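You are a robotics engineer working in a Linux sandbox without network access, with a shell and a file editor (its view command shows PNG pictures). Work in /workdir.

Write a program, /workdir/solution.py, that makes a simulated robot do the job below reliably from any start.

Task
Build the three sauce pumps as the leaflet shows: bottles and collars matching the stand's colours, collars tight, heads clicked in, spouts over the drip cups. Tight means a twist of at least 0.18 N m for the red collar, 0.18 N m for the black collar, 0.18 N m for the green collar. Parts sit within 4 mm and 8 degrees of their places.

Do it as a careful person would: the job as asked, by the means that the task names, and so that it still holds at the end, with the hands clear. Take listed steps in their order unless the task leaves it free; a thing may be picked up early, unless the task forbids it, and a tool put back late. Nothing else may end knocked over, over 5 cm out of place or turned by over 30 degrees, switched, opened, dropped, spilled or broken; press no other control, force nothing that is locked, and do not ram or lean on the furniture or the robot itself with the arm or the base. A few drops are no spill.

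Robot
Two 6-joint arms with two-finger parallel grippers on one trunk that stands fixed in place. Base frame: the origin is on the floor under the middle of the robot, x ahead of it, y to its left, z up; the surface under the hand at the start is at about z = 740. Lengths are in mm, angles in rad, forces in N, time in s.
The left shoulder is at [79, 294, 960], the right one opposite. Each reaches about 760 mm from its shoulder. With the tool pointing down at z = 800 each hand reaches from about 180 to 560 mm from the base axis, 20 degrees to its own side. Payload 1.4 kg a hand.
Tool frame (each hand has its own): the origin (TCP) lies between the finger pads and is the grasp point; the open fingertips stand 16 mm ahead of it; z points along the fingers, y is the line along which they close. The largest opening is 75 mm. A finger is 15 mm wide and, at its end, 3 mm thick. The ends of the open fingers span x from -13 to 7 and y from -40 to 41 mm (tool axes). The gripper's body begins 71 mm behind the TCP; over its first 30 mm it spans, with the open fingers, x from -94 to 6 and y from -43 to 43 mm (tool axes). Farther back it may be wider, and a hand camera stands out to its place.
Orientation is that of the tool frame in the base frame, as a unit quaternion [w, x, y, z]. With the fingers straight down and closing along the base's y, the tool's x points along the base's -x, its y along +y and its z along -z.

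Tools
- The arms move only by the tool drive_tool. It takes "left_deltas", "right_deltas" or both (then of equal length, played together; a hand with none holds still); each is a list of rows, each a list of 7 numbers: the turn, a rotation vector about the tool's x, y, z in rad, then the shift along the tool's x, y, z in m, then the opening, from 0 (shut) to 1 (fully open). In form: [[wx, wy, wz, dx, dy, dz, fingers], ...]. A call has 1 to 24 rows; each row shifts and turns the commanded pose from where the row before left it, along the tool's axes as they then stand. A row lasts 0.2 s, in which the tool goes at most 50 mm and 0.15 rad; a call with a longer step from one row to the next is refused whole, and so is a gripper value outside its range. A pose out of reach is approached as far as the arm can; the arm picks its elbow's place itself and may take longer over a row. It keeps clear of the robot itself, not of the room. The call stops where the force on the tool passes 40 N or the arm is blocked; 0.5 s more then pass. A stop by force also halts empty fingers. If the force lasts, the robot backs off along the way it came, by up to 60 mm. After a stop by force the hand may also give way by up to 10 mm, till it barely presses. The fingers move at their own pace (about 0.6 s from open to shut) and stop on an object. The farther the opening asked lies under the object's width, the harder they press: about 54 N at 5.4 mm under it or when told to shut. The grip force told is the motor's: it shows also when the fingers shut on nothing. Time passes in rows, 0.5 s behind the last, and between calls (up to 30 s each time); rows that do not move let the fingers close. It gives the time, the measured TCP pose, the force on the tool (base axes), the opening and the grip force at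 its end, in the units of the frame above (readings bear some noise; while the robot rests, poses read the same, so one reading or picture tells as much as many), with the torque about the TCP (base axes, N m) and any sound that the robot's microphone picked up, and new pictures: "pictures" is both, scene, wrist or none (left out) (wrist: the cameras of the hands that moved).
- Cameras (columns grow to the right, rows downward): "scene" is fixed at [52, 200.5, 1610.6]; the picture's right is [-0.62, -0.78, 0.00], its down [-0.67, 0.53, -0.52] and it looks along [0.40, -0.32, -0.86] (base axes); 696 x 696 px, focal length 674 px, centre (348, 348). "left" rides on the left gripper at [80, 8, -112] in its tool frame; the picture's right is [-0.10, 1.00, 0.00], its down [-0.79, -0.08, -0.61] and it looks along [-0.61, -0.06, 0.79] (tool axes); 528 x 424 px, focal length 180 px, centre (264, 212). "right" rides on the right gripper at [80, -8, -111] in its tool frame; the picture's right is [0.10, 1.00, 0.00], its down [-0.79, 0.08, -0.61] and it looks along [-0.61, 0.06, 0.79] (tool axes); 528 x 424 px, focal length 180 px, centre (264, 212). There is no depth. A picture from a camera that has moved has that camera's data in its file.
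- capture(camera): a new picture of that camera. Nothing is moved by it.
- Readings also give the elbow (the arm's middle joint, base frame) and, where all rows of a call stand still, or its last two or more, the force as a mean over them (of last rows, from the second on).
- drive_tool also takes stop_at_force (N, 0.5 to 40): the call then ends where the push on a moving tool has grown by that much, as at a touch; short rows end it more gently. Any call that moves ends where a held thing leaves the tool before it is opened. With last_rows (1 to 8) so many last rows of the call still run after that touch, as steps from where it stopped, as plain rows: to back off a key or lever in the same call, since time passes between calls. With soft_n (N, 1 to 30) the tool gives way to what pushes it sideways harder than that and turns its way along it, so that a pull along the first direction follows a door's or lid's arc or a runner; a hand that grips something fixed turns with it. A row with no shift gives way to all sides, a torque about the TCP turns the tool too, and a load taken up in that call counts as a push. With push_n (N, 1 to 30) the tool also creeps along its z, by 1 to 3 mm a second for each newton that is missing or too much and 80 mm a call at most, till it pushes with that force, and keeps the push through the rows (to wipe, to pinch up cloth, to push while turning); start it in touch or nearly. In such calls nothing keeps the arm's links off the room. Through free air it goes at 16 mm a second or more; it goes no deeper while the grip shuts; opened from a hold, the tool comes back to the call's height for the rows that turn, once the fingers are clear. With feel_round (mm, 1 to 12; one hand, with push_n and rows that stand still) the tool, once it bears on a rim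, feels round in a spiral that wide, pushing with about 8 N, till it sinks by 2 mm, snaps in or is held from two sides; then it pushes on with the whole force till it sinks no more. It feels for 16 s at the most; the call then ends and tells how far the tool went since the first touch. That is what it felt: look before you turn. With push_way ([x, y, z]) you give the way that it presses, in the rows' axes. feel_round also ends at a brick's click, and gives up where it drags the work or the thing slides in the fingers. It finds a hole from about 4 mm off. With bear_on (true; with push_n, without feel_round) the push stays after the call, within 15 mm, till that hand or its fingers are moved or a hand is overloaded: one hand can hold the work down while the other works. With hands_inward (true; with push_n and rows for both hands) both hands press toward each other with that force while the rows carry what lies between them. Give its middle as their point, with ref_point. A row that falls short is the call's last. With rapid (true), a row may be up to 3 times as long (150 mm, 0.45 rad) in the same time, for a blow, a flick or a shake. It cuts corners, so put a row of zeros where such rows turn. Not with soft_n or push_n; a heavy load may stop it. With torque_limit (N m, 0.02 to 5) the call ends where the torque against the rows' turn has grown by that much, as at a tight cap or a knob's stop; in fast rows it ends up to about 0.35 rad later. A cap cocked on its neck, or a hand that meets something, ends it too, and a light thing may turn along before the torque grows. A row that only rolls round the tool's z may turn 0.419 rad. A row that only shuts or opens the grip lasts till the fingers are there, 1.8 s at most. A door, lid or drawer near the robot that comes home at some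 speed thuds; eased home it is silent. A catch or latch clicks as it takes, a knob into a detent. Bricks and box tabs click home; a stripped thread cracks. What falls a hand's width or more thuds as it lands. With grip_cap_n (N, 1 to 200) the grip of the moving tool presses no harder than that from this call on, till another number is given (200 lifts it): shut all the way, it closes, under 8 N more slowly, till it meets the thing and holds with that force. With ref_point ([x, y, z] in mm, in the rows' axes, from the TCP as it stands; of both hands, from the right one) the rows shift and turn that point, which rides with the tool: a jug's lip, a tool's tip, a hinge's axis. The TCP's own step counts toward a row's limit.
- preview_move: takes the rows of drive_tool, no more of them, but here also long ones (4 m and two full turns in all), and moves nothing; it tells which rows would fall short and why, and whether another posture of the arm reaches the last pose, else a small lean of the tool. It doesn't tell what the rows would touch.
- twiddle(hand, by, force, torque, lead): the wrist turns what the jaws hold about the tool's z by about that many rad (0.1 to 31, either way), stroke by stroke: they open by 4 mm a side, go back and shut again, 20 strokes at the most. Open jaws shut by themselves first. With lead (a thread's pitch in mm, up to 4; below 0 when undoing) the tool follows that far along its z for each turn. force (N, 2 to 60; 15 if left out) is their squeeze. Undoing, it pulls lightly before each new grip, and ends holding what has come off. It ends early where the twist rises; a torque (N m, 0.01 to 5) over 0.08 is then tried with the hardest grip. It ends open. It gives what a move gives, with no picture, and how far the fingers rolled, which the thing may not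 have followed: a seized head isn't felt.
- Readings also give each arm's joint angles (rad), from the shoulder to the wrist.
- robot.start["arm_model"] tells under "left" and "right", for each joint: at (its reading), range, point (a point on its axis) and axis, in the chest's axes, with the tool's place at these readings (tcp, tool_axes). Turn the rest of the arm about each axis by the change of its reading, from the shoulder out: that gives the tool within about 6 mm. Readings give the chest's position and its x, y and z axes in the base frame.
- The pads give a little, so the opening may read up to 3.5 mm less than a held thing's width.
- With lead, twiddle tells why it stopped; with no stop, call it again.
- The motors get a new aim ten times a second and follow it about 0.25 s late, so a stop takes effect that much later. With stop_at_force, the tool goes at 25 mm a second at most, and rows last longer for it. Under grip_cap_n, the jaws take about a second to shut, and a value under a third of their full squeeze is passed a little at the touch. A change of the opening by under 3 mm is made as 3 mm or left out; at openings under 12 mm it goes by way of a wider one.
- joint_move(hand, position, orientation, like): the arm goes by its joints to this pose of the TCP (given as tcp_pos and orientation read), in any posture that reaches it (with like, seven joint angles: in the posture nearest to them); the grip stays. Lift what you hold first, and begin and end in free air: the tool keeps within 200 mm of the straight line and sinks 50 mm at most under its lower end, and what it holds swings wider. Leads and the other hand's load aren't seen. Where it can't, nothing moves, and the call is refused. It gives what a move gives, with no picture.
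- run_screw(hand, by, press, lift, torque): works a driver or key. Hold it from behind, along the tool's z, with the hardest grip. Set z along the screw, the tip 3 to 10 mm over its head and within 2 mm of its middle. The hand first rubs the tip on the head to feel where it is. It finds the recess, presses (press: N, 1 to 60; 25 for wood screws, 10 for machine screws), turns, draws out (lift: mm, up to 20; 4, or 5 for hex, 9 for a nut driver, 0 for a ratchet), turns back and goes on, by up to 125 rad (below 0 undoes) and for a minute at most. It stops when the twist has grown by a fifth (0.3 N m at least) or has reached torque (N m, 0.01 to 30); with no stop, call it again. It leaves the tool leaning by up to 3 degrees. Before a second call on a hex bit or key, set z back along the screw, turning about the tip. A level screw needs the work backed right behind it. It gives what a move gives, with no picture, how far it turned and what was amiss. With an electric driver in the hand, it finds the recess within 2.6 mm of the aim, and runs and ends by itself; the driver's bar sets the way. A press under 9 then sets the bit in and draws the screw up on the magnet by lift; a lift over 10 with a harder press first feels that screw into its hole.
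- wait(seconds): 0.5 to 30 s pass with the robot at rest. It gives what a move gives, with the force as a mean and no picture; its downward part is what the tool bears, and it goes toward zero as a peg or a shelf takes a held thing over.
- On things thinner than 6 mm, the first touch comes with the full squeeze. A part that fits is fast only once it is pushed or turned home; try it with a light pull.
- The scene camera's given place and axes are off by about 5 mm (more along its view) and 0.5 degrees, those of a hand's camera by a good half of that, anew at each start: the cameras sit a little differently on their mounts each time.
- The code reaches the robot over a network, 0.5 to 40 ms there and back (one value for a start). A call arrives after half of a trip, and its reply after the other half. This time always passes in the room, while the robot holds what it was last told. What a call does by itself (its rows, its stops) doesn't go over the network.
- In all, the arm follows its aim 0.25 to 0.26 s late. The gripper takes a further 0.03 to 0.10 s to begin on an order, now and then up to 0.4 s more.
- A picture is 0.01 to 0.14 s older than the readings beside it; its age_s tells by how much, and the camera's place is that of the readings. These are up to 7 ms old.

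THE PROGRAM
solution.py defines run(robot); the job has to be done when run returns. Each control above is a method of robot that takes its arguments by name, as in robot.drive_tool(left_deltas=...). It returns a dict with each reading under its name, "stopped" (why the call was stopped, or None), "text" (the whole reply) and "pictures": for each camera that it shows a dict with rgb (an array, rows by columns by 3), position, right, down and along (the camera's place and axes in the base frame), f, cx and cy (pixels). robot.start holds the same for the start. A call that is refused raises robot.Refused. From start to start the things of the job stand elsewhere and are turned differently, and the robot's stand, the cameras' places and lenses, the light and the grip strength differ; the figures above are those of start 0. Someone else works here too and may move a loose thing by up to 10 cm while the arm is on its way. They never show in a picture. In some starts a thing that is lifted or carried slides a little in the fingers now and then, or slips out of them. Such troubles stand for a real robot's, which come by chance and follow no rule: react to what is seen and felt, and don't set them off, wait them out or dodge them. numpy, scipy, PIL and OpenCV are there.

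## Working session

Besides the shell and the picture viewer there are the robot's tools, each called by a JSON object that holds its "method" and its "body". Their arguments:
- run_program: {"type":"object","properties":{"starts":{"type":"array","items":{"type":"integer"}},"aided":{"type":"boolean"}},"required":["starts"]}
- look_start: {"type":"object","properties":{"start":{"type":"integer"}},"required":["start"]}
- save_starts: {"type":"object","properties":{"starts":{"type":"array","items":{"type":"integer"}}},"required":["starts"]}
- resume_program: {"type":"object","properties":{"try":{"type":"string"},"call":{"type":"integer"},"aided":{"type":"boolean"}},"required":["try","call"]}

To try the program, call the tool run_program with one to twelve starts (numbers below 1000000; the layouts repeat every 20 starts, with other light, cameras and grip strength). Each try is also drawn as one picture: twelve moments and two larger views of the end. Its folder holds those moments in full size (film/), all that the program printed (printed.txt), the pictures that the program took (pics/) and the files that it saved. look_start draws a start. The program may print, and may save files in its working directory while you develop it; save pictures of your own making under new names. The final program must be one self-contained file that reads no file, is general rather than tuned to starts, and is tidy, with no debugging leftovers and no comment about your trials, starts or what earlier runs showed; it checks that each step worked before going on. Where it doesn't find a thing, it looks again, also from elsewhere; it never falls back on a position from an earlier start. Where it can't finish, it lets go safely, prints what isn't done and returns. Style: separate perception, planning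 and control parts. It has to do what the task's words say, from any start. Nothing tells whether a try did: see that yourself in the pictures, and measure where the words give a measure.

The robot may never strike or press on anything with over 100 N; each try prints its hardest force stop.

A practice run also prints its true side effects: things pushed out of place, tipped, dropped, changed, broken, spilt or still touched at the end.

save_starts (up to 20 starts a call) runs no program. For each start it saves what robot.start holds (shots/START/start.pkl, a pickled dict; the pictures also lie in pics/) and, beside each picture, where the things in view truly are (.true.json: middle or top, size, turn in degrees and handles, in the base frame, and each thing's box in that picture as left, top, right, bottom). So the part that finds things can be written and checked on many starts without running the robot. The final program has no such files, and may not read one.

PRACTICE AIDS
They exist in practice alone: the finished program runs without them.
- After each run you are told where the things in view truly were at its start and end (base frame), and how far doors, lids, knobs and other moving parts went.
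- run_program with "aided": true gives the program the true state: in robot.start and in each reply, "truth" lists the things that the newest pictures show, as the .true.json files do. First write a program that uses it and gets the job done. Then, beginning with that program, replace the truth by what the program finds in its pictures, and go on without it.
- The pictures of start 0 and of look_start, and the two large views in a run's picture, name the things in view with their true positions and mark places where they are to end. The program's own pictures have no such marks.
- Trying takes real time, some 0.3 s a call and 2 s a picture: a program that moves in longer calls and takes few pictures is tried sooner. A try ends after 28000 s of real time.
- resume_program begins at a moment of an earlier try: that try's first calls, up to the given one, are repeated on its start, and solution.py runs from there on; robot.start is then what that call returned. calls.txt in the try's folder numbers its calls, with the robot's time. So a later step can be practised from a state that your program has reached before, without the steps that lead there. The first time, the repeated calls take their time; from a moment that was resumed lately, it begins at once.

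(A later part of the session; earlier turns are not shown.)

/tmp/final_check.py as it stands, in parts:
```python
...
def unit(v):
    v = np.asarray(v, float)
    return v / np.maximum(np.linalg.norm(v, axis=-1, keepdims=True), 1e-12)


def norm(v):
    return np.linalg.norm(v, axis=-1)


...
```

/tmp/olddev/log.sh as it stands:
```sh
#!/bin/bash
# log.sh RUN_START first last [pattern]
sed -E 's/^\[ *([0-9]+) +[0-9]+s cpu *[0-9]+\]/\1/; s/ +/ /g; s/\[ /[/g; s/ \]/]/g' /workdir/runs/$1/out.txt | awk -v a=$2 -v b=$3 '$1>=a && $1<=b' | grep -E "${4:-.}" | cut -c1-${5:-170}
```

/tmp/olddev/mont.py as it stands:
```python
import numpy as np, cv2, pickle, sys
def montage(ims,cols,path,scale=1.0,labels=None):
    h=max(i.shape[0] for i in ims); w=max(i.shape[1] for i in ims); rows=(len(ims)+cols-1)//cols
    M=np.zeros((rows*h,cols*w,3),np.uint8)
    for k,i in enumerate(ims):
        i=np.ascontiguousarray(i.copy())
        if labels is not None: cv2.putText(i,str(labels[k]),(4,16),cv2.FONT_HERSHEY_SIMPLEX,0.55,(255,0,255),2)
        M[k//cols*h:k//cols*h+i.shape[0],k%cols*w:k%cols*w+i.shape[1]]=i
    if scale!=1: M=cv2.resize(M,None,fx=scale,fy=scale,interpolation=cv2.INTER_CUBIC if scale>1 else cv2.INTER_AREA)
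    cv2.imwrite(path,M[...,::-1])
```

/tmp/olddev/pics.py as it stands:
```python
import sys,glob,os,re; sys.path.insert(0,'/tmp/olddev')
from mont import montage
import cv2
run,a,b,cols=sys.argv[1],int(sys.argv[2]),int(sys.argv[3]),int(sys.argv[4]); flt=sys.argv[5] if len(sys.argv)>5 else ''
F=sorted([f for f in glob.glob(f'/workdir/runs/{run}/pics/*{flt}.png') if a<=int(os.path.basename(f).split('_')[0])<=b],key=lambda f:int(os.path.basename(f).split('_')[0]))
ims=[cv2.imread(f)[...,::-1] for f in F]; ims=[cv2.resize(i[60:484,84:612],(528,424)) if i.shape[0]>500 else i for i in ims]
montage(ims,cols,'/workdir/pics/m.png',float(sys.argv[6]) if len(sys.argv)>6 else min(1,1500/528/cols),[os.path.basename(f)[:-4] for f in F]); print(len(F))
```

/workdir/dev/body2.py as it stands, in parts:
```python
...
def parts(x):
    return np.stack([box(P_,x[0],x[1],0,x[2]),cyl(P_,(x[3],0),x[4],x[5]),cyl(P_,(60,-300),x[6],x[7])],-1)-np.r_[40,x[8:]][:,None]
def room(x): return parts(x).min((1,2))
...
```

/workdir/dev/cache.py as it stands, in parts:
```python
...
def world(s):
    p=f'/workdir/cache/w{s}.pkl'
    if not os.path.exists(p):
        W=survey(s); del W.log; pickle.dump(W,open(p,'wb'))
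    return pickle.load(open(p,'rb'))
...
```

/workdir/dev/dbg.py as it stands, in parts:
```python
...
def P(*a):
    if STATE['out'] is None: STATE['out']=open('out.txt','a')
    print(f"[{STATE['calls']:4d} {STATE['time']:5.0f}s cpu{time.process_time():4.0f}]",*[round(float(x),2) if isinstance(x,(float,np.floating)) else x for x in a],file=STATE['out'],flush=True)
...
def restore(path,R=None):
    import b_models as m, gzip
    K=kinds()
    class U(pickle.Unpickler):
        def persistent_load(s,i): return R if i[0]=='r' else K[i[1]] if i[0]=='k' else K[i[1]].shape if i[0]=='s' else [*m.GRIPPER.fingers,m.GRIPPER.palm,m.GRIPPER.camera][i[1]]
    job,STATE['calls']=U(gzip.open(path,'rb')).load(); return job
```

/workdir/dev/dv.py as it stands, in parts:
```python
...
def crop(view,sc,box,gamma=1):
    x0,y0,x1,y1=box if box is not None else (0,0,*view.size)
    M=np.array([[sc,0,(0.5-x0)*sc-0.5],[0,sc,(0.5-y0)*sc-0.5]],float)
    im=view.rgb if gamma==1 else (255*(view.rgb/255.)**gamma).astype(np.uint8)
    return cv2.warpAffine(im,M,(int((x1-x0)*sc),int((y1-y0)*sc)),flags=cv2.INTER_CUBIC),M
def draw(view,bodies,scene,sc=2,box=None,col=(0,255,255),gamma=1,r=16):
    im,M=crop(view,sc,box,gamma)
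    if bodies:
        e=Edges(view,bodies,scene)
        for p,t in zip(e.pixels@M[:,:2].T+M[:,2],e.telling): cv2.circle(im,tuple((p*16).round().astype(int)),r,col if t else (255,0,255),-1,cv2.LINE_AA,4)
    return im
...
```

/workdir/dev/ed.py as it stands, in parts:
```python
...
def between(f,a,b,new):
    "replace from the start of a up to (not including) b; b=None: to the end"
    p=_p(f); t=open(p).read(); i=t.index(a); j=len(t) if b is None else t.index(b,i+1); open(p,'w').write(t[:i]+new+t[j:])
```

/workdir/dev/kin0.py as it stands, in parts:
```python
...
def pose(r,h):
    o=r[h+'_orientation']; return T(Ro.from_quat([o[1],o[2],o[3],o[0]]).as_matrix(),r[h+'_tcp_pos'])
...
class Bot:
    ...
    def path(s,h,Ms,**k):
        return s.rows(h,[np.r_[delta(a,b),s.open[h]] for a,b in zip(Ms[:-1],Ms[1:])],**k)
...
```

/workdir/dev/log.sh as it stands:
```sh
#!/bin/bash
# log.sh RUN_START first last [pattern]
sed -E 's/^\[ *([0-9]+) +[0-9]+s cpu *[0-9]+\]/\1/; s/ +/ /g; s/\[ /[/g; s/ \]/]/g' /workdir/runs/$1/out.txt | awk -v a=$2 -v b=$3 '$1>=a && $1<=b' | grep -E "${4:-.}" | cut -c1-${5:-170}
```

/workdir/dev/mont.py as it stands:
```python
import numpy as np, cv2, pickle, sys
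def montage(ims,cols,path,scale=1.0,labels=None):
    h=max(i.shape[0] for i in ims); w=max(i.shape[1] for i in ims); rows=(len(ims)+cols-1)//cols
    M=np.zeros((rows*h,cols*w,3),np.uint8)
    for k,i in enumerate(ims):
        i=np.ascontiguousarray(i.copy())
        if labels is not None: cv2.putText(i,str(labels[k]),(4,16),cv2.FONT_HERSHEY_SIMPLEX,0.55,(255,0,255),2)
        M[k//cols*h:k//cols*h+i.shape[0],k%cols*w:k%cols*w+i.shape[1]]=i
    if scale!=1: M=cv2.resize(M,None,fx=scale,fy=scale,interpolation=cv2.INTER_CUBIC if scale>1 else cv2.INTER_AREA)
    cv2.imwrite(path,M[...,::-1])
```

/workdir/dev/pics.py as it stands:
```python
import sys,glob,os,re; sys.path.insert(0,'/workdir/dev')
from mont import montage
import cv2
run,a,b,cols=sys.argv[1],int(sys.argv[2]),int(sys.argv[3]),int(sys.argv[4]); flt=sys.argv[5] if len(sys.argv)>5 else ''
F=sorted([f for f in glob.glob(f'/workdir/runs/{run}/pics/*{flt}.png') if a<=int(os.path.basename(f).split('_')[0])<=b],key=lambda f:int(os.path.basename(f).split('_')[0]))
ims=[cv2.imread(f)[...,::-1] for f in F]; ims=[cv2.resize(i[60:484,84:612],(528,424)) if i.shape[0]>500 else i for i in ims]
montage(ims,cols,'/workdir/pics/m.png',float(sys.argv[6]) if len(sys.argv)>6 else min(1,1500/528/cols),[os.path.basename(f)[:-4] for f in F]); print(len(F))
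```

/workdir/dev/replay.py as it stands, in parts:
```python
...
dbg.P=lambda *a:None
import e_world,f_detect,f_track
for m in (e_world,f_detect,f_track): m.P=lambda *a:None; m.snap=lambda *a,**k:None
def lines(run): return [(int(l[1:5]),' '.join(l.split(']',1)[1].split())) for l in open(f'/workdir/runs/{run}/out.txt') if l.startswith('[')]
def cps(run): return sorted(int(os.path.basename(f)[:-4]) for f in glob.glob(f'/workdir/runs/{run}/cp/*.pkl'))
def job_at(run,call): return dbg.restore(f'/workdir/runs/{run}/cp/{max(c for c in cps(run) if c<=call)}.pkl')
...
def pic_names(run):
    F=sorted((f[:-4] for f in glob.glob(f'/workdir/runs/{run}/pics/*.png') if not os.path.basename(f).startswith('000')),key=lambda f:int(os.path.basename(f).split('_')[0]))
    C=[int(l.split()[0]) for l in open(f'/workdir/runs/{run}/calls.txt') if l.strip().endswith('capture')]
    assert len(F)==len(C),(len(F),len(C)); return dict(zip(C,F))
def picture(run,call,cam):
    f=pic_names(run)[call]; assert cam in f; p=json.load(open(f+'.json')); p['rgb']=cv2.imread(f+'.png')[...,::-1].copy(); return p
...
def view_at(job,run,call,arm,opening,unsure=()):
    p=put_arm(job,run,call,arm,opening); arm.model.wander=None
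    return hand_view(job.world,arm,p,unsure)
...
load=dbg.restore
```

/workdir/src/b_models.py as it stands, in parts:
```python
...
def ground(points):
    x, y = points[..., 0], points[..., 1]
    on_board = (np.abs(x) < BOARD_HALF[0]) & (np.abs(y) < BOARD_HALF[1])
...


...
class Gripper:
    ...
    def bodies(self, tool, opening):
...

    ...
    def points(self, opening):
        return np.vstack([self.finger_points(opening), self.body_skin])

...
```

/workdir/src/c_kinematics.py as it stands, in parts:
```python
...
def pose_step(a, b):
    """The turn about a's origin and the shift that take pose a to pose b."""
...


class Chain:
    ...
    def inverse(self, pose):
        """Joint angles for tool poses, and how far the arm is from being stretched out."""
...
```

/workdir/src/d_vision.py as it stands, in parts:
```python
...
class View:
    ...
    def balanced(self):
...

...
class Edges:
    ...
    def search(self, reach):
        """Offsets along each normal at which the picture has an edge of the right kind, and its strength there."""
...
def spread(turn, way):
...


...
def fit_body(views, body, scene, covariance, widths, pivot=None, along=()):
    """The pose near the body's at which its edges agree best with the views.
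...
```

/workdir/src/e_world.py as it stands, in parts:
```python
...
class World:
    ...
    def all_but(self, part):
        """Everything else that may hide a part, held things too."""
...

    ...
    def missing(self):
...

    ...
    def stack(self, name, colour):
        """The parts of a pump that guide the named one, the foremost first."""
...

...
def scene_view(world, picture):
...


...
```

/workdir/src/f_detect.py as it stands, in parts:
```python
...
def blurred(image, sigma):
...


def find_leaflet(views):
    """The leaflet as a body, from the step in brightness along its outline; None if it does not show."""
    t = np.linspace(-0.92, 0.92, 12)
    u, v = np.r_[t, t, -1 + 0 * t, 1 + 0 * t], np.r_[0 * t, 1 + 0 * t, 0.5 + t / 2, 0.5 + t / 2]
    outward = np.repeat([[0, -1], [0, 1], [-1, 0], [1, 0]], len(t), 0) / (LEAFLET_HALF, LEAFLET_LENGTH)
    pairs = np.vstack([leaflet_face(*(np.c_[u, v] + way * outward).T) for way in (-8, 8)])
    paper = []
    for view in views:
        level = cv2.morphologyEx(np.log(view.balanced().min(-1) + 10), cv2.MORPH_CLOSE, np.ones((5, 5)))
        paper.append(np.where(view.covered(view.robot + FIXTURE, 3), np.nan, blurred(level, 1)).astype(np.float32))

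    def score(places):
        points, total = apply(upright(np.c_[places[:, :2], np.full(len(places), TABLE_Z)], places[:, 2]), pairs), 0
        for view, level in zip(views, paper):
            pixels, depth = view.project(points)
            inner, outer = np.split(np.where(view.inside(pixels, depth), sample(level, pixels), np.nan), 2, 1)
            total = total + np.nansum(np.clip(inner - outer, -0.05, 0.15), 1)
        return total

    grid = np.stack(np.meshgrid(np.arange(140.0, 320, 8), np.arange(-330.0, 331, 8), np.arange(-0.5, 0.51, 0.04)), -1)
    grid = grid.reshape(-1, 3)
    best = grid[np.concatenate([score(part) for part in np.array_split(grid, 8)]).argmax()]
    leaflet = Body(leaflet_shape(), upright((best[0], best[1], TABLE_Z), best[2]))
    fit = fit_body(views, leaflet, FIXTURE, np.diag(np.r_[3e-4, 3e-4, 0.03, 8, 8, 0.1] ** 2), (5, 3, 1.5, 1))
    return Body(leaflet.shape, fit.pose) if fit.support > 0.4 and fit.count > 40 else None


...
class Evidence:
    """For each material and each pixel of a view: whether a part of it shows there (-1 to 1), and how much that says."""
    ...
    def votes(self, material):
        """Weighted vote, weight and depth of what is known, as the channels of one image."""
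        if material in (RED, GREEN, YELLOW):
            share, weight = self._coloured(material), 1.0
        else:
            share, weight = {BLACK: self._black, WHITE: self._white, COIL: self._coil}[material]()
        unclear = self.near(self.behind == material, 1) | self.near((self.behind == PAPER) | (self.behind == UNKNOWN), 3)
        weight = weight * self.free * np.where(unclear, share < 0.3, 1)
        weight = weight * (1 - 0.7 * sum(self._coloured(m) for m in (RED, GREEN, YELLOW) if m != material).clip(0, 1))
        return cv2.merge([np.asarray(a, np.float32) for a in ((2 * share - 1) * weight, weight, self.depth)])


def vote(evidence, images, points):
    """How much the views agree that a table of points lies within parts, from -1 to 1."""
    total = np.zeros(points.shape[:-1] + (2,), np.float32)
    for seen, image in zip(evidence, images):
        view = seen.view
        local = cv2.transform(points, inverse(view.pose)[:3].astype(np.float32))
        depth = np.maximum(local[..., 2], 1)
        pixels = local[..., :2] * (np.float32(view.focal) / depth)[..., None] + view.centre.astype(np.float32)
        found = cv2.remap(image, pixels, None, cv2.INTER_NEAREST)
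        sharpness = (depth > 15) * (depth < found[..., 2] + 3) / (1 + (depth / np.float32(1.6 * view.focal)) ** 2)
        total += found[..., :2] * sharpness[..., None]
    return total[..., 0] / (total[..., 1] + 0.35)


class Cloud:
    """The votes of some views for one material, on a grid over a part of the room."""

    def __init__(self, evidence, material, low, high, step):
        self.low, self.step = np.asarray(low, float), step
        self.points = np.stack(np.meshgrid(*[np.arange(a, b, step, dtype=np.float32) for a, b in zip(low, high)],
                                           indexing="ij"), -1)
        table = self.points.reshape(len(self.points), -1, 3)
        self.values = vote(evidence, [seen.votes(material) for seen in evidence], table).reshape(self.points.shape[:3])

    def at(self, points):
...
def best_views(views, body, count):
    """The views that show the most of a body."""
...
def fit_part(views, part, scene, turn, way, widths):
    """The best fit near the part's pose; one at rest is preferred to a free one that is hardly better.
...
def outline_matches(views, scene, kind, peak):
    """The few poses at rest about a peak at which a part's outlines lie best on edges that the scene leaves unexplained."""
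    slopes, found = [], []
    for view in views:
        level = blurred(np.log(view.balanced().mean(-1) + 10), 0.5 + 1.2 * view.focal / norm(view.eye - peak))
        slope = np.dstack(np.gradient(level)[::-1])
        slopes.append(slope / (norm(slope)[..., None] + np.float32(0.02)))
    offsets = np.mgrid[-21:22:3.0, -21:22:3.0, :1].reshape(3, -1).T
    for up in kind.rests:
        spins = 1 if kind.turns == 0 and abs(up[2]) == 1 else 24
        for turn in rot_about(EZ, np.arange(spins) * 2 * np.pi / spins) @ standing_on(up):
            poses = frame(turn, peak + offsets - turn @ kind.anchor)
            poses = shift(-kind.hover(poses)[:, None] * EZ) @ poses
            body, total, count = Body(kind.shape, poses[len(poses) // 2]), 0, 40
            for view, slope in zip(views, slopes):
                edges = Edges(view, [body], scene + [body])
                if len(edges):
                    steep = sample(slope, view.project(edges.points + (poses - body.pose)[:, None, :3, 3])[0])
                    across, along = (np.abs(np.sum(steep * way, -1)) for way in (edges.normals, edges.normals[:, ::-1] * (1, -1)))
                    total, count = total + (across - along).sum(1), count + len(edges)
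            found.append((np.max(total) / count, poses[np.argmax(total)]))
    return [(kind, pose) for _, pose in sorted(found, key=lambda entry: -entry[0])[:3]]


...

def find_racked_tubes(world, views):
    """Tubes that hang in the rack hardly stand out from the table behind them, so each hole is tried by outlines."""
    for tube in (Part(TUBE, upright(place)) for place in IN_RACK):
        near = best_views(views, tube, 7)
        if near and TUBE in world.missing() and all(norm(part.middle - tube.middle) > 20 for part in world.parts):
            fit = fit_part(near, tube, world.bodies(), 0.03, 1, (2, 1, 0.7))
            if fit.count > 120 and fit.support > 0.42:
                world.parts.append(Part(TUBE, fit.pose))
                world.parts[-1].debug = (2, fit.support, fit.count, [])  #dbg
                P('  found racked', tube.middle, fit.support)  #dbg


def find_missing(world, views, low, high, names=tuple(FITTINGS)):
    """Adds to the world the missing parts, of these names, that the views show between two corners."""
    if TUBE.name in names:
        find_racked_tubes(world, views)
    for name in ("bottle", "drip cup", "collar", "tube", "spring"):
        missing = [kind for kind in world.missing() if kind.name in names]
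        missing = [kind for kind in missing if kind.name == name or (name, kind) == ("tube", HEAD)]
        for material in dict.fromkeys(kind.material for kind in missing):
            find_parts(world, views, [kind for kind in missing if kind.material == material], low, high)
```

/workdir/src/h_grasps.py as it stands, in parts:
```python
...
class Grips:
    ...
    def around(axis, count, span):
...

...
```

```bash
cd /workdir; dev/e <<'E'
between('f_detect','def vote(evidence, images, points):','class Cloud:','''    def plumb_edges(self):
        """Like votes, for edges that may be plumb in the room and that nothing known accounts for."""
        view, up = self.view, self.view.pose[2, :3]
        plumb = unit(up[:2] * view.focal - up[2] * (np.dstack(np.indices(self.light.shape)[::-1]) - view.centre))
        slope = edge_slopes(blurred(self.light, 0.7))
        borders = cv2.morphologyEx(self.behind, cv2.MORPH_GRADIENT, np.ones((5, 5), np.uint8)) > 0
        weight = self.free & ~borders & (self.behind != PAPER)
        return cv2.merge([np.asarray(a, np.float32) for a in (edge_score(slope, plumb[..., ::-1] * (1, -1)) * weight,
                                                              weight, self.depth)])

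    def read(self, image, points):
        """The weighted vote and the weight at a table of points: less for far ones, and none for hidden ones."""
        view = self.view
        local = cv2.transform(points, inverse(view.pose)[:3].astype(np.float32))
        depth = np.maximum(local[..., 2], 1)
        pixels = local[..., :2] * (np.float32(view.focal) / depth)[..., None] + view.centre.astype(np.float32)
        found = cv2.remap(image, pixels, None, cv2.INTER_NEAREST)
        sharpness = (depth > 15) * (depth < found[..., 2] + 3) / (1 + (depth / np.float32(1.6 * view.focal)) ** 2)
        return found[..., :2] * sharpness[..., None]


''')
sub('f_detect','''in ((2 * share - 1) * weight, weight, self.depth)])


    def plumb''','''in ((2 * share - 1) * weight, weight, self.depth)])

    def plumb''')
sub('f_detect','''        self.values = vote(evidence, [seen.votes(material) for seen in evidence], table).reshape(self.points.shape[:3])
''','''        total = sum(seen.read(seen.votes(material), table) for seen in evidence).reshape(self.points.shape[:3] + (2,))
        self.values = total[..., 0] / (total[..., 1] + 0.35)
''')
sub('f_detect','"""The votes of some views for one material, on a grid over a part of the room."""','"""How much some views agree, from -1 to 1, that the points of a grid lie within parts of one material."""')
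sub('f_detect','''def find_leaflet(views):''','''def edge_slopes(level):
    """Per pixel: the way in which the level rises, of about unit length at any clear edge."""
    slope = np.dstack(np.gradient(level)[::-1])
    return slope / (norm(slope)[..., None] + np.float32(0.02))


def edge_score(slopes, normals):
    """From -1 to 1: whether these slopes are those of edges with these normals."""
    return np.abs(np.sum(slopes * normals, -1)) - np.abs(np.sum(slopes * normals[..., ::-1] * (1, -1), -1))


def find_leaflet(views):''')
between('f_detect','    slopes, found = [], []\n','    offsets = np.mgrid','''    slopes = [edge_slopes(blurred(np.log(view.balanced().mean(-1) + 10), 0.5 + 1.2 * view.focal / norm(view.eye - peak)))
              for view in views]
    found = []
''')
between('f_detect','                    across, along = (np.abs','            found.append((np.max(total)','''                    total, count = total + edge_score(steep, edges.normals).sum(1), count + len(edges)
''')
between('f_detect','def find_racked_tubes','def find_missing','''def standing_places(world, views, low, high):
    """The few places between two corners at which a tube on its tip would best account for plumb edges."""
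    feet = np.stack(np.meshgrid(np.arange(low[0], high[0], 2.5), np.arange(low[1], high[1], 2.5), [0.0]), -1)[:, :, 0]
    feet[..., 2], total = ground(feet), 0
    rods = TUBE.shape.edges[(TUBE.shape.edges[:, 6] > 0) & (TUBE.shape.edges[:, 7] == 0)][::2]
    for seen in (Evidence(view, world.bodies()) for view in views):
        image, aside = seen.plumb_edges(), unit(np.cross(EZ, feet - seen.view.eye))
        for rod, side in itertools.product(rods, (1, -1)):
            total = total + seen.read(image, np.float32(feet + rod[:3] + side * rod[6] * aside))
    score = total[..., 0] / (total[..., 1] + len(rods))
    peaks = score == ndimage.maximum_filter(score, 9)
    P('  standing', *[np.r_[p[:2], 100 * s] for p, s in sorted(zip(feet[peaks], score[peaks]), key=lambda e: -e[1])[:4]])  #dbg
    return feet[peaks][np.argsort(-score[peaks])[:4]]


def find_upright_tubes(world, views, places, way):
    """An upright tube hardly stands out from the table behind it, so each of these places is tried by outlines."""
    for tube in (Part(TUBE, upright(place)) for place in places):
        near = best_views(views, tube, 7)
        if near and TUBE in world.missing() and all(norm(part.middle - tube.middle) > 20 for part in world.parts):
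            fit = fit_part(near, tube, world.bodies(), 0.03, way, (2, 1, 0.7))
            P('  upright', tube.middle, fit.count, fit.support * 100)  #dbg
            if fit.count > 120 and fit.support > 0.42:
                world.parts.append(Part(TUBE, fit.pose))
                world.parts[-1].debug = (2, fit.support, fit.count, [])  #dbg
                P('  found upright', tube.middle, fit.support)  #dbg


''')
sub('f_detect','find_racked_tubes(world, views)\n','find_upright_tubes(world, views, IN_RACK, 1)\n')
E
cd dev; cat > lean3.py <<'E'
from replay import *
import f_detect
np.set_printoptions(precision=0,suppress=True,linewidth=200)
f_detect.P=print
job,views=load(sys.argv[1]); W=job.world
low,high=WORK_LOW-STRAY,WORK_HIGH+STRAY+50*EZ
t=time.time()
pl=standing_places(W,views,low,high); print(time.time()-t)
find_upright_tubes(W,views,pl,2); print(time.time()-t)
E
python lean3.py /workdir/cache/lean_049_start197_351.pkl
```

```text
  standing [ 166. -342.   39.] [-300. -335.   28.] [-294. -315.   26.] [-270. -302.   25.]
3.5706698894500732
  upright [ 166. -342.   50.] 456 51.40003291969696
  found upright [ 166. -342.   50.] 0.5140003291969696
3.6971004009246826
```

```bash
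cd /workdir; dev/e <<'E'
sub('f_detect','''    if TUBE.name in names:
        find_upright_tubes(world, views, IN_RACK, 1)
    for name in ("bottle", "drip cup", "collar", "tube", "spring"):
''','''    for name in ("bottle", "drip cup", "collar", "tube", "spring"):
        if name == TUBE.name in names and TUBE in world.missing():
            find_upright_tubes(world, views, [*IN_RACK, *standing_places(world, views, low, high)])
''')
sub('f_detect','def find_upright_tubes(world, views, places, way):','def find_upright_tubes(world, views, places):')
sub('f_detect','0.03, way, (2, 1, 0.7))','0.03, 1.3, (2, 1, 0.7))')
E
cd dev; cat > lean4.py <<'E'
from replay import *
import f_detect
np.set_printoptions(precision=0,suppress=True,linewidth=200)
def survey_views(run):
    L=lines(run); end=next(c for c,l in L if l.startswith('SURVEY'))
    job=dbg.restore(f'/workdir/runs/{run}/cp/{cps(run)[0]}.pkl'); W=job.world; views=[]
    for c,f in pic_names(run).items():
        if 10<=c<=end:
            if 'scene' in f: v=scene_view(W,picture(run,c,'scene'))
            else:
                v=view_at(job,run,c,W.arms[0] if 'left' in f else W.arms[1],25)
                if not v.located: continue
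            views.append(v)
    return job,views
def one(run):
    out=[]; f_detect.P=lambda *a:out.append(' '.join(map(str,a)))
    job,views=survey_views(run); W=job.world
    tubes=[p.middle for p in W.parts if p.kind is TUBE and p.pose[2,2]>0.9]
    W.parts=[p for p in W.parts if p.kind not in (TUBE,HEAD,SPRING)]
    pl=standing_places(W,views,WORK_LOW-STRAY,WORK_HIGH+STRAY)
    res=[]
    for place in [*IN_RACK,*pl]:
        t=Part(TUBE,upright(place)); near=best_views(views,t,7)
        f=fit_part(near,t,W.bodies(),0.03,1.3,(2,1,0.7)) if near else None
        res.append(f'{f.count}:{f.support:.2f}'+'*'*any(norm(m-t.middle)<15 for m in tubes) if f else '-')
    return f'{run} {len(views)} '+' '.join(res)+' |'+out[-1][10:]
if __name__=='__main__':
    from multiprocessing import Pool
    runs=[os.path.basename(r) for p in sys.argv[1:] for r in sorted(glob.glob(f'/workdir/runs/{p}*'))]
    with Pool(2) as PP:
        for o in PP.imap(one,runs): print(' '.join(o.split()),flush=True)
E
python lean4.py 049 048 047_start157 046_start137 045_start97
```

```text
049_start180 24 445:0.14 470:0.11 432:0.78* 429:0.78* 96:0.32 89:0.14 256:0.19 | [ 126. -310. 32.] [-74. 505. 25.] [ 40. 430. 25.] [118. 228. 21.]
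049_start181 26 384:0.21 423:0.14 485:0.13 61:0.29 27:0.30 151:0.26 516:0.13 | [-74. 505. 29.] [-57. 512. 27.] [-47. 415. 22.] [-220. 282. 21.]
049_start182 24 421:0.24 418:0.14 456:0.77* 458:0.77* 307:0.21 159:0.20 21:0.07 | [ 126. -310. 46.] [ 133. -335. 29.] [-97. 515. 28.] [-54. 528. 25.]
049_start183 25 404:0.18 397:0.21 408:0.14 253:0.19 418:0.13 295:0.15 392:0.15 | [-227. 300. 31.] [-207. 262. 27.] [-227. 272. 26.] [-207. 275. 26.]
049_start185 24 376:0.22 448:0.18 407:0.17 553:0.14 560:0.33 192:0.10 204:0.08 | [-267. -192. 25.] [-254. -125. 24.] [-287. 410. 24.] [-287. 395. 24.]
049_start188 24 438:0.24 464:0.12 514:0.64* 514:0.64* 211:0.20 230:0.11 289:0.14 | [ 126. -310. 37.] [ 268. -200. 24.] [-297. 405. 24.] [-292. 335. 22.]
049_start189 24 368:0.19 417:0.27 482:0.19 475:0.22 267:0.19 474:0.10 550:0.16 | [-214. -515. 25.] [ 26. 315. 25.] [-277. -160. 23.] [-224. -218. 21.]
049_start190 24 346:0.18 427:0.16 458:0.15 13:0.07 582:0.13 508:0.13 79:0.18 | [-57. 525. 24.] [-214. -2. 22.] [-224. -482. 21.] [-72. 510. 19.]
049_start192 22 404:0.15 465:0.11 508:0.71* 508:0.71* 450:0.20 469:0.17 253:0.23 | [ 126. -310. 41.] [-280. -205. 31.] [-300. -192. 24.] [146. 72. 21.]
049_start193 24 443:0.12 473:0.13 404:0.12 524:0.15 466:0.13 524:0.11 517:0.09 | [-302. -152. 20.] [-254. -392. 20.] [-282. -155. 20.] [-237. 250. 19.]
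049_start197 22 513:0.21 533:0.14 481:0.17 433:0.50 576:0.15 579:0.24 584:0.18 | [ 163. -345. 41.] [-287. -288. 27.] [-234. -168. 24.] [-232. -155. 23.]
049_start199 22 481:0.18 573:0.09 514:0.67* 532:0.64* 581:0.09 518:0.16 543:0.19 | [ 126. -312. 39.] [-267. 302. 17.] [-220. 242. 17.] [-220. 180. 16.]
048_start160 26 465:0.16 470:0.11 483:0.69* 448:0.30 454:0.32 483:0.69* 465:0.30 | [-240. 512. 32.] [-237. 492. 31.] [ 128. -312. 31.] [-240. 528. 31.]
048_start163 26 377:0.20 422:0.25 371:0.12 60:0.35 548:0.13 289:0.18 507:0.12 | [-80. 518. 22.] [-267. 178. 21.] [ 138. -172. 20.] [-282. 165. 20.]
048_start164 26 392:0.16 421:0.15 474:0.12 213:0.27 422:0.14 344:0.16 311:0.20 | [120. 182. 33.] [-284. -98. 30.] [-284. 368. 28.] [-204. 458. 27.]
048_start166 28 621:0.15 613:0.12 483:0.20 469:0.32 474:0.32 436:0.30 479:0.30 | [-270. 410. 39.] [-277. 455. 37.] [-280. 508. 36.] [-270. 435. 36.]
048_start167 24 405:0.20 429:0.09 447:0.12 333:0.34* 377:0.19 401:0.21 376:0.20 | [ 108. -162. 28.] [-204. 498. 26.] [-204. 485. 26.] [-212. 458. 26.]
048_start168 26 407:0.17 439:0.14 469:0.77* 472:0.77* 225:0.21 305:0.15 387:0.07 | [ 126. -310. 43.] [110. 222. 26.] [-214. 475. 24.] [-287. 388. 24.]
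048_start171 22 459:0.21 511:0.15 415:0.20 229:0.21 262:0.16 570:0.17 613:0.10 | [118. 212. 27.] [-287. -348. 23.] [-224. -218. 22.] [-210. -252. 19.]
048_start174 24 452:0.20 462:0.14 484:0.76* 483:0.76* 70:0.14 43:0.12 81:0.13 | [ 126. -310. 35.] [ 36. 450. 26.] [ 10. 455. 25.] [ 50. 448. 25.]
048_start175 26 429:0.17 482:0.67* 493:0.68* 493:0.68* 481:0.67* 237:0.16 164:0.30 | [ 126. -310. 35.] [ 130. -250. 30.] [-17. 240. 24.] [-74. 508. 24.]
048_start176 24 453:0.18 507:0.14 497:0.65* 510:0.66* 614:0.14 612:0.17 424:0.16 | [ 126. -312. 35.] [-237. -90. 23.] [-237. -108. 22.] [-284. -235. 22.]
048_start177 26 398:0.15 449:0.13 411:0.14 403:0.67* 494:0.21 488:0.22 269:0.22 | [ 166. -345. 29.] [180. 25. 27.] [-220. 225. 26.] [148. 82. 26.]
048_start178 22 392:0.16 438:0.12 441:0.70* 454:0.69* 350:0.30 406:0.16 371:0.12 | [ 126. -310. 35.] [ 138. -330. 25.] [-302. -158. 25.] [-282. -172. 21.]
047_start157 26 447:0.18 464:0.14 412:0.14 347:0.07 564:0.15 306:0.20 380:0.58* | [-297. -290. 32.] [-264. -170. 27.] [148. 82. 26.] [ 166. -345. 25.]
046_start137 22 391:0.17 460:0.13 470:0.14 371:0.55 304:0.08 287:0.24 397:0.12 | [ 166. -345. 34.] [-297. -288. 30.] [146. 82. 28.] [ 108. -172. 26.]
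045_start97 21 473:0.21 495:0.15 501:0.21 484:0.73 369:0.40 284:0.15 422:0.08 | [ 163. -345. 46.] [ 148. -330. 26.] [-270. -305. 24.] [-270. 48. 23.]
```

```bash
cd /workdir; dev/e <<'E'
sub('f_detect','[:4]]\n\n\ndef find_upright','[:7]]\n\n\ndef find_upright')
sub('f_detect','all(norm(part.middle - tube.middle) > 20 for part in world.parts)','all(norm(part.middle - tube.middle) > 30 for part in world.parts)')
sub('f_detect','fit.count > 120 and fit.support > 0.42','fit.count > 120 and fit.support > 0.44')
E
dev/log.sh 048_start177 60 90 'found tube' 200; dev/log.sh 048_start177 278 300 . 200;  dev/log.sh 048_start177 440 490 'found|PLAN|SETB|refit|truth|room|shut|slip' 200; dev/log.sh 048_start177 589 640 'found|PLAN|SETB|refit|truth|room|shut|slip' 200
```

```text
64 found tube [-21.66 -225.35 12.13] up 0.13 [22.29 7.14] 602 | true-est [0.66 0.35 -0.13] tilt 82 (est 83) yaw -91.0 age 0
64 found tube [153.55 -23.28 11.98] up -0.13 [15.37 6.68] 413 | true-est [-0.55 -0.72 0.02] tilt 96 (est 97) yaw 145.0 age 0
64 found tube [164.55 -343.55 50.86] up 1.0 [8.21 4.94] 392 | true-est [0.45 -0.45 -0.86] tilt 0 (est 0) yaw 32.0 age 0
87 found tube [153.36 -23.46 11.82] up -0.12 [15.37 6.19] 501 | true-est [-0.36 -0.54 0.18] tilt 96 (est 97) yaw 145.0 age 0
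87 found tube [164.63 -343.65 50.65] up 1.0 [9.23 5.16] 498 | true-est [0.37 -0.35 -0.65] tilt 0 (est 0) yaw 32.0 age 0
278 look r 435 0.67 [0.11 0.35 -0.15 -0.74 0.18 0.08]
278 track tube [-0.06 2.39 -0.57] 160 0.7
278 seated tube [-0.01 0.07 -0.51] 101 0.78
278 sits? tube [-0.01 0.07 0.] 143.31 101 0.78 free 0.81 [-0.17 -0.7 0. 1.41 -0.35 -0.56] | true-est [-0.77 0.14 -0.22] tilt 0 (est 0) yaw 85.0 age 0
278 TASK tube black place
278 PLAN take tube [164.63 -343.65 50.65] 2.63 r(159,-344,107 w21 tilt40) r(54,-3,134 w21 tilt40)
283 look r 351 0.53 [0. 0.07 -0.35 -0.3 -1.13 0.5]
283 refit tube [4.02 0.15 -0.05 -0.46 4.18 0.4] 71 0.37
283 SETBACK the tube is not where it was [164.16 -339.47 51.05]
287 look r 219 0.49 [0.14 -0.17 0.06 0.19 0.32 -0.05]
289 look r 652 0.56 [-0.14 0.13 -0.15 0.83 0.29 -0.1]
291 look r 392 0.54 [0.13 -0.3 -0.11 -0.33 0.34 0.74]
294 look r 222 0.49 [-0.01 0.04 0.12 -0.05 1.51 0.52]
296 look r 397 0.6 [-0.01 0.01 -0.06 0.11 -0.45 0.55]
298 refit head [1.28 -1.24 0.46 0.29 -0.26 -0.89] 251 0.6
298 refit spring [-0.03 0.05 -0.01 -0.31 0.22 0.15] 153 0.66
298 refit spring [0.06 -0.07 -0. 0.39 -0.76 0.06] 89 0.47
298 pump red 87 0.66
298 pump black 117 0.51
298 pump green 194 0.51
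298 FAINT missing tube
298 SEARCHED [164.16 -339.47 51.05] missing tube
298 TASK tube black place
298 PLAN take tube [153.36 -23.46 11.82] 10.12 r(143,-39,21 w8 tilt35) r(-125,-253,16 w8 tilt47) r(-124,-327,25 w21 tilt33) r(51,0,133 w21 tilt50)
447 found tube [274.56 -194.75 1.85] up 0.13 [10.95 5.11] 37 | true-est [-109.56 -149.25 48.15] tilt 0 (est 83) yaw 32.0 age 0
457 shut 18.8 18.4 43.4
487 PLAN take tube [367.82 -123.81 1.85] 1000.0
487 SETBACK no way for the tube None
487 SETBACK no tube can be taken [367.82 -123.81 1.85]
590 refit red collar [0.11 0.15 0.01 -0.17 -0.1 0.14] 265 0.82
590 refit black collar [0. 0.01 0. 0.05 0.04 -0.12] 262 0.6
590 refit green collar [0.16 0.14 -0. 0.02 -0.3 0.02] 275 0.85
590 refit head [-0.36 -0.14 -0.25 0.06 -0.19 -0.47] 362 0.75
590 refit head [-0.14 -0.09 0.04 0.15 0.18 -0.49] 348 0.8
590 refit spring [0.01 0.01 -0. 0.42 0.54 -0.27] 78 0.79
590 refit spring [0.07 0.08 -0.03 1.78 0.55 -0.33] 90 0.31
590 refit spring [-0. -0.08 -0.01 0.35 -0.29 -0.06] 147 0.33
590 refit head [0.01 -0.04 -0.22 0.16 -0.21 0.1] 195 0.53
590 found tube [429.35 -102.31 49.72] up 1.0 [13.53 6.37] 22 | true-est [-264.35 -241.69 0.28] tilt 0 (est 0) yaw 32.0 age 0
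608 found tube [285.23 -289.17 50.7] up 1.0 [10.37 4.67] 570 | true-est [-120.23 -54.83 -0.7] tilt 0 (est 0) yaw 32.0 age 0
608 PLAN take tube [285.23 -289.17 50.7] 1.37 r(284,-291,105 w21 tilt50) r(55,-81,132 w21 tilt50)
612 refit tube [0.06 0.07 -0.02 0.12 -0.22 -0.93] 135 0.64
612 truth | true-est [-120.35 -54.61 0.23] tilt 0 (est 0) yaw 32.0 age 0
612 room 6.0 6.0
615 refit tube [-0.02 0.02 0. 0.27 0.81 0.2] 63 0.65
618 shut 19.1 20.8 43.2
621 slip? 29 0.15 27 0.35 5.18
621 PLAN leave tube [284.13 -289.07 89.53] 0.43 r(55,-81,132 w20 tilt50)
623 slip? 28 0.17 27 0.33 19.75
630 slip? 29 0.15 30 0.75 9.22
```

```bash
cd /workdir; cat runs/04[5-9]_start*/out.txt | grep ' found ' | grep -v racked | python -c "
import sys,re
import numpy as np
rows=[]
for l in sys.stdin:
    m=re.search(r'found (.*?) \[(.*?)\] up (\S+) \[(.*?)\] (\d+)(.*)',l)
    if not m: continue
    e=re.search(r'true-est \[(.*?)\]',m[6]); err=np.linalg.norm(np.array(e[1].split(),float)) if e else -1
    rows.append((int(m[5]),m[1],np.array(m[2].split(),float).round().tolist(),m[4],round(err)))
rows.sort()
for r in rows[:32]: print(r)
print(len(rows))
"
```

```text
(2, 'tube', [-278.0, 424.0, 2.0], '15.27  8.78', 484)
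(22, 'tube', [429.0, -102.0, 50.0], '13.53  6.37', 358)
(37, 'tube', [275.0, -195.0, 2.0], '10.95  5.11', 191)
(70, 'spring', [232.0, 163.0, -3.0], '10.73  3.76', 431)
(71, 'spring', [383.0, 311.0, -3.0], '11.43  3.4 ', 485)
(83, 'spring', [405.0, 315.0, -3.0], '10.64  3.42', 444)
(89, 'spring', [240.0, 223.0, -3.0], '15.7   5.91', 272)
(95, 'spring', [172.0, -202.0, 8.0], '15.93  5.19', 1)
(103, 'spring', [170.0, -269.0, 8.0], '17.29  5.39', 1)
(108, 'spring', [183.0, -254.0, 8.0], '18.29  5.64', 0)
(109, 'spring', [179.0, -246.0, 8.0], '14.37  4.14', 1)
(110, 'spring', [267.0, 287.0, -4.0], '13.02  4.52', 331)
(112, 'spring', [170.0, -269.0, 8.0], '14.78  4.58', 1)
(115, 'spring', [169.0, -269.0, 8.0], '15.79  4.97', 2)
(128, 'spring', [171.0, -269.0, 8.0], '15.44  4.99', 0)
(130, 'spring', [178.0, -246.0, 8.0], '17.47  5.06', 0)
(131, 'spring', [182.0, -134.0, -3.0], '21.71  6.85', 0)
(132, 'spring', [182.0, -134.0, -3.0], '20.7   6.16', 0)
(135, 'spring', [171.0, -269.0, 8.0], '18.21  5.23', 0)
(135, 'spring', [182.0, -134.0, -4.0], '23.14  7.31', 1)
(137, 'spring', [183.0, -254.0, 8.0], '20.09  6.22', 1)
(138, 'spring', [178.0, -246.0, 8.0], '20.69  7.15', 0)
(140, 'spring', [183.0, -254.0, 8.0], '19.27  5.67', 0)
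(140, 'spring', [191.0, -278.0, 8.0], '15.66  4.26', 0)
(144, 'spring', [154.0, -261.0, 18.0], '11.71  3.34', 2)
(144, 'spring', [191.0, -278.0, 8.0], '12.87  3.38', 1)
(146, 'spring', [118.0, -112.0, 18.0], '22.62  7.09', 0)
(149, 'spring', [156.0, -262.0, 18.0], '14.95  4.29', 1)
(158, 'spring', [170.0, -269.0, 8.0], '22.5   6.85', 1)
(159, 'spring', [147.0, -70.0, 18.0], '17.04  5.91', 1)
(160, 'spring', [155.0, -104.0, 18.0], '15.57  5.5 ', 0)
(160, 'spring', [171.0, -202.0, 8.0], '20.87  6.29', 0)
739
```

```bash
cd /workdir; dev/e <<'E'
sub('f_detect','and fit.support > 0.3 and not (known','and fit.support > 0.3 and fit.count > 75 and not (known')
E
python dev/pics.py 048_start177 282 283 2
```

```text
1
```

View /workdir/pics/m.png

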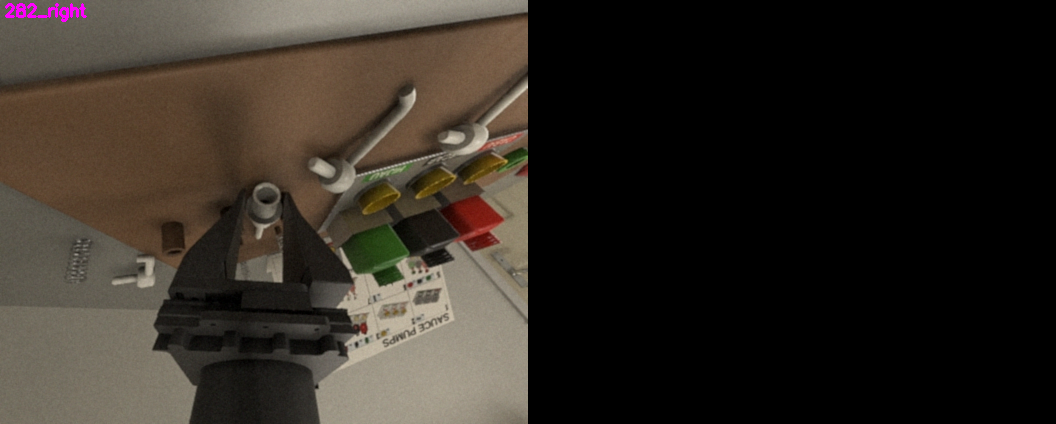

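```bash
cd /workdir/dev; cat > hover.py <<'E'
from replay import *
np.set_printoptions(precision=2,suppress=True,linewidth=200)
run,call=sys.argv[1],int(sys.argv[2]); at=np.array(eval(sys.argv[3]))
job=job_at(run,call); W=job.world; part=min(W.parts,key=lambda p:norm(p.middle-at))
cs=[c for c in pic_names(run) if c<=call][-2:]; arm=W.arms[0] if 'left' in pic_names(run)[cs[1]] else W.arms[1]
v=view_at(job,run,cs[1],arm,float(sys.argv[4]),[part]); s=scene_view(W,picture(run,cs[0],'scene'))
for views in ([v,s],[v],[s]):
    f=fit_part(views,part,W.all_but(part),4*DEG,2.5,(3,1.5,1,0.7)); g=fit_body(views,part,W.all_but(part),spread(0.5*DEG,1),(1.5,1,0.7))
    print(f.count,f.support,pose_step(part.pose,f.pose)*dbg.D6,'still',g.count,g.support,pose_step(part.pose,g.pose)*dbg.D6)
ims=[]
for w in (v,s):
    box=around(w,part.middle,60); ims+=[crop(w,4,box)[0],draw(w,[part],W.bodies(),4,box)]
cv2.imwrite('/workdir/pics/m.png',np.vstack([np.hstack([i[:479,:479] for i in ims[:2]]),np.hstack([i[:479,:479] for i in ims[2:]])])[...,::-1])
E
python hover.py 048_start177 283 '[164,-344,50]' 38
```

```text
72 0.3824913181791537 [ 3.83  0.93 -0.02 -1.37  8.15  0.03] still 85 0.4286164886346541 [-0.11 -0.2  -0.    0.49  0.03  0.01]
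72 0.3824913181791537 [ 3.83  0.93 -0.02 -1.37  8.15  0.03] still 85 0.4286164886346541 [-0.11 -0.2  -0.    0.49  0.03  0.01]
0 0.03 [-0.11  0.02 -0.   -0.03 -0.15 -0.92] still 0 0.0 [0. 0. 0. 0. 0. 0.]
```

View /workdir/pics/m.png

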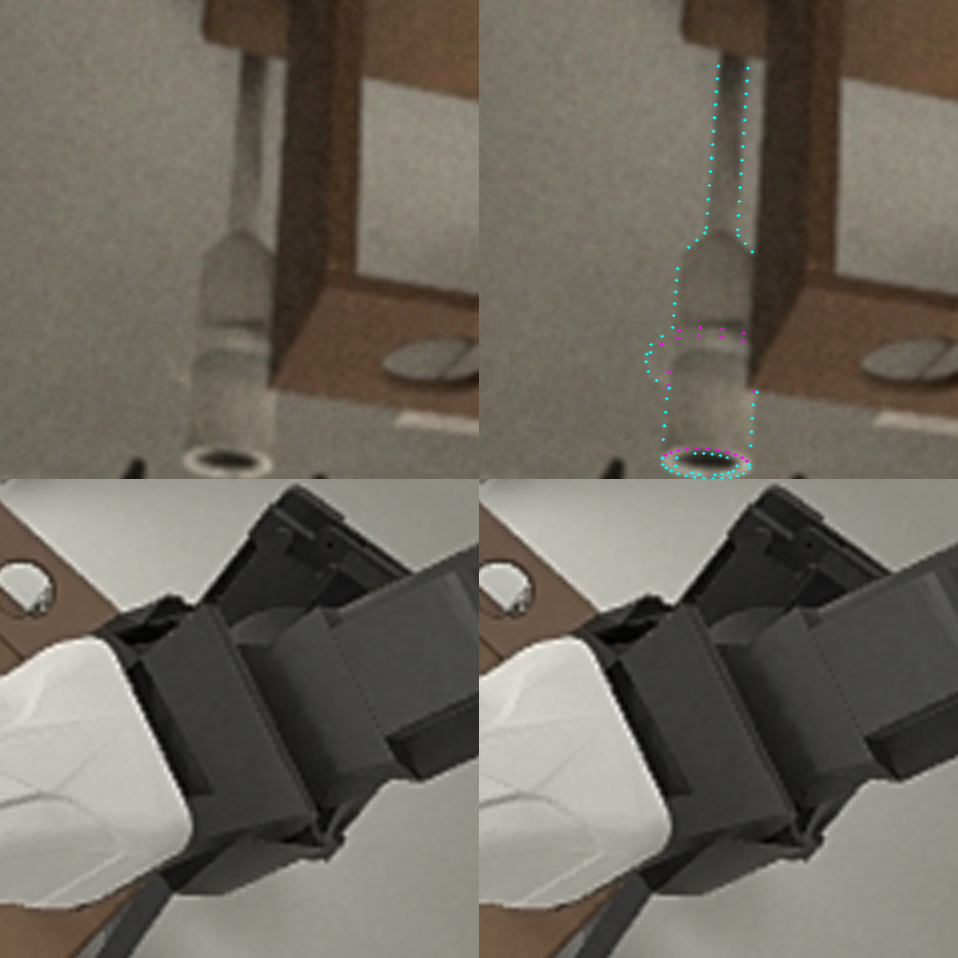

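```bash
cd /workdir; for d in runs/04[89]_start*; do r=$(basename $d); dev/log.sh $r 0 3000 . 175 | grep -E "PLAN take|refit|is not where|found|struck|rival" | awk -v r=$r '/PLAN take/{plan=$0} /refit/{last=$0} /is not where/{print r; print "   " substr(plan,1,70); print "   " last; k=$0; sub(/.*SETBACK the /,"",k); sub(/ is not.*/,"",k); want=k; next} want!="" && /found/ && index($0,want){print "      " $0; want=""}'; done
```

```text
048_start160
   166 PLAN take green bottle [119.99 304.31 52.45] 3.78 r(113,298,102 w3
   170 refit green bottle [0.16 0.1 -0.43 2.78 3.58 -0.25] 83 0.42
      187 found green bottle [119.96 304.5 51.98] up 1.0 [20.06 6.52] 389 | true-est [0.04 0.5 0.02] tilt 0 (est 0) yaw -90.0 age 0
048_start163
   453 PLAN take tube [253.83 -271.17 8.79] 14.16 r(264,-289,12 w8 tilt51
   457 refit tube [-3.95 -2.63 -2.92 -0.76 -1.47 1.38] 99 0.06
      473 found tube [160.58 -308.91 8.75] up 0.23 [19.9 7.03] 335 | true-est [-97.58 -25.09 -0.75] tilt 77 (est 77) yaw -154.0 age 0
048_start163
   1129 PLAN take head [-35. -391.26 -0.23] 11.94 r(-35,-376,11 w8 tilt23
   1134 refit head [0.19 -0.16 -4.06 -11.64 -2.99 9.79] 117 0.46
      1148 found head [-41.72 -403.06 -0.55] up -0.0 [17.18 7.15] 373 | true-est [-31.28 201.06 10.55] tilt 90 (est 90) yaw -122.0 age 0
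048_start164
   248 PLAN take red bottle [38.14 218.58 52.15] 1.59 l(38,221,70 w55 til
   253 refit red bottle [0.09 0.35 5.81 3.84 5.58 -0.03] 137 0.09
      267 found red bottle [50.87 292.91 51.84] up 1.0 [20.92 6.5] 451 | true-est [0.13 0.09 0.16] tilt 0 (est 0) yaw -83.0 age 0
048_start164
   387 PLAN take tube [201.88 -152.15 2.44] 11.7 r(193,-139,13 w8 tilt22)
   411 refit tube [0.19 -0. -7.13 -7.88 -11.17 0.16] 123 0.39
      426 found tube [-80.09 237.93 12.74] up 0.12 [22.52 7.12] 527 | true-est [-0.91 0.07 -0.74] tilt 82 (est 83) yaw -121.0 age 0
048_start166
   228 PLAN take green bottle [-103.24 153.72 27.61] 2.38 r(-98,103,36 w3
   233 refit green bottle [0.19 0.03 4.76 3.39 0.36 -0.2] 129 0.07
      249 found green bottle [-52.22 228.85 27.7] up 0.0 [15.75 4.65] 347 | true-est [-0.78 1.15 -0.7] tilt 90 (est 90) yaw -128.0 age 0
048_start168
   193 PLAN take tube [219.21 -141.3 5.2] 3.99 r(224,-153,13 w21 tilt43) 
   197 refit tube [-5.57 -3.46 -2.79 -1.14 -1.81 -3.39] 72 0.07
      215 found tube [163.47 -177.79 5.85] up 0.02 [17.45 6.77] 386 | true-est [0.53 9.79 -0.85] tilt 89 (est 89) yaw 27.0 age 38
048_start175
   812 PLAN take head [65.73 -392.16 1.9] 8.17 r(61,-424,14 w28 tilt28) r
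   816 refit head [-1.23 9.94 0.95 3.63 0.94 0.12] 67 0.48
      829 found head [68.66 -391.65 4.45] up 0.05 [16.93 6.47] 394 | true-est [-33.66 211.65 5.55] tilt 90 (est 87) yaw -39.0 age 29
048_start177
   278 PLAN take tube [164.63 -343.65 50.65] 2.63 r(159,-344,107 w21 tilt
   283 refit tube [4.02 0.15 -0.05 -0.46 4.18 0.4] 71 0.37
      447 found tube [274.56 -194.75 1.85] up 0.13 [10.95 5.11] 37 | true-est [-109.56 -149.25 48.15] tilt 0 (est 83) yaw 32.0 age 0
048_start178
   209 PLAN take drip cup [-43.82 180.36 10.04] 0.31 r(-45,182,22 w45 til
   213 refit drip cup [-0.01 0.01 0. 2.74 2.16 -0.04] 55 0.08
      228 found drip cup [-17.55 165.48 10.3] up 1.0 [21.75 7.61] 235 | true-est [-0.45 0.52 -0.3] tilt 0 (est 0) yaw -13.0 age 0
049_start182
   524 PLAN take black collar [-122.8 303.76 8.48] 1.23 r(-120,300,19 w41
   529 refit black collar [0.02 0. -0.01 -0.06 -0.08 -0.19] 140 0.49
      545 found black collar [-122.69 303.86 8.04] up 1.0 [20.62 6.04] 340 | true-est [-0.31 0.14 -0.04] tilt 0 (est 0) yaw 12.0 age 0
049_start183
   568 PLAN take tube [269.88 -260.82 8.81] 6.17 r(239,-224,20 w21 tilt49
   572 refit tube [-3.61 -2.6 -1.73 -0.54 -1.22 2.44] 73 0.04
      589 found tube [160.62 -308.84 8.81] up 0.22 [18.33 6.59] 213 | true-est [-71.62 -18.16 -0.81] tilt 77 (est 77) yaw -152.0 age 33
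049_start183
   1372 PLAN take head [-34.24 -390.9 -0.18] 11.94 r(-34,-376,11 w8 tilt2
   1377 refit head [-0.01 -0.05 -4.2 -5.17 -3.31 -0.07] 77 0.35
      1392 found head [-41.71 -402.34 -0.36] up -0.0 [16.32 6.21] 414 | true-est [-31.29 199.34 10.36] tilt 90 (est 90) yaw -121.0 age 0
049_start185
   403 PLAN take green collar [-13.06 325.79 8.55] 0.97 r(-12,323,20 w41 
   407 refit green collar [-0.01 -0.09 0. 1.04 -0.67 -0.55] 100 0.06
      421 found green collar [-63.75 324.14 8.02] up 1.0 [23.5 8.24] 256 | true-est [0.75 -0.14 -0.02] tilt 0 (est 0) yaw 40.0 age 19
049_start188
   377 PLAN take tube [174.84 -6.75 1.76] 8.69 r(174,46,20 w21 tilt29) r(
   381 refit tube [0.07 0.04 -0.26 -3.54 4.71 0.06] 110 0.42
      396 found tube [172.65 7.05 1.39] up 0.13 [15.26 5.9] 488 | true-est [-0.65 -1.05 0.61] tilt 82 (est 82) yaw -58.0 age 0
049_start189
   252 PLAN take green bottle [-119.47 15.9 51.7] 0.0 r(-120,16,71 w55 ti
   258 refit green bottle [-0.03 -0.07 -3.3 -2.98 1.47 0.32] 121 0.1
      271 found green bottle [-117.45 67.93 51.31] up 1.0 [21.47 6.63] 422 | true-est [-0.55 0.07 0.69] tilt 0 (est 0) yaw 179.0 age 0
049_start189
   641 PLAN take black collar [-127.7 227.06 8.07] 0.99 r(-126,225,19 w41
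   647 refit black collar [-0.11 -0.03 -0. -0.08 0.08 0.15] 114 0.56
      663 found black collar [-127.75 226.68 7.94] up 1.0 [20.77 6.55] 336 | true-est [-0.25 0.32 0.06] tilt 0 (est 0) yaw -36.0 age 0
049_start193
   408 PLAN take green collar [-26.27 338.75 9.07] 2.59 r(-33,336,20 w41 
   412 refit green collar [0.02 -0.1 -0. -0.24 0.13 -1.06] 48 0.03
      425 found green collar [-71.25 295.26 8.53] up 1.0 [22.08 8.09] 337 | true-est [0.25 -0.26 -0.53] tilt 0 (est 0) yaw -150.0 age 0
049_start193
   773 PLAN take spring [6.41 -400.07 8.24] 2.18 r(7,-398,29 w14 tilt30) 
   778 refit spring [-0.05 0.01 -0.01 1.55 0.74 -0.17] 49 0.34
      795 found spring [6.5 -399.83 7.7] up -1.0 [19.02 4.78] 190 | true-est [-0.5 -0.17 0.3] tilt 0 (est 180) yaw -15.0 age 0
049_start197
   623 PLAN take tube [-277.57 423.73 1.54] 4.27 l(-222,419,16 w21 tilt17
   628 refit tube [-0.14 -0.06 2.97 1.45 -2.09 0.34] 93 0.21
049_start199
   154 PLAN take green bottle [197.36 262.43 45.92] 7.96 r(199,258,93 w32
   159 refit green bottle [0.65 -0.19 -0.11 1.76 2.04 -0.23] 112 0.45
      176 found green bottle [197.13 261.92 46.11] up 0.98 [16.06 4.78] 491 | true-est [-0.13 1.08 -0.11] tilt 13 (est 12) yaw -75.0 age 0
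```

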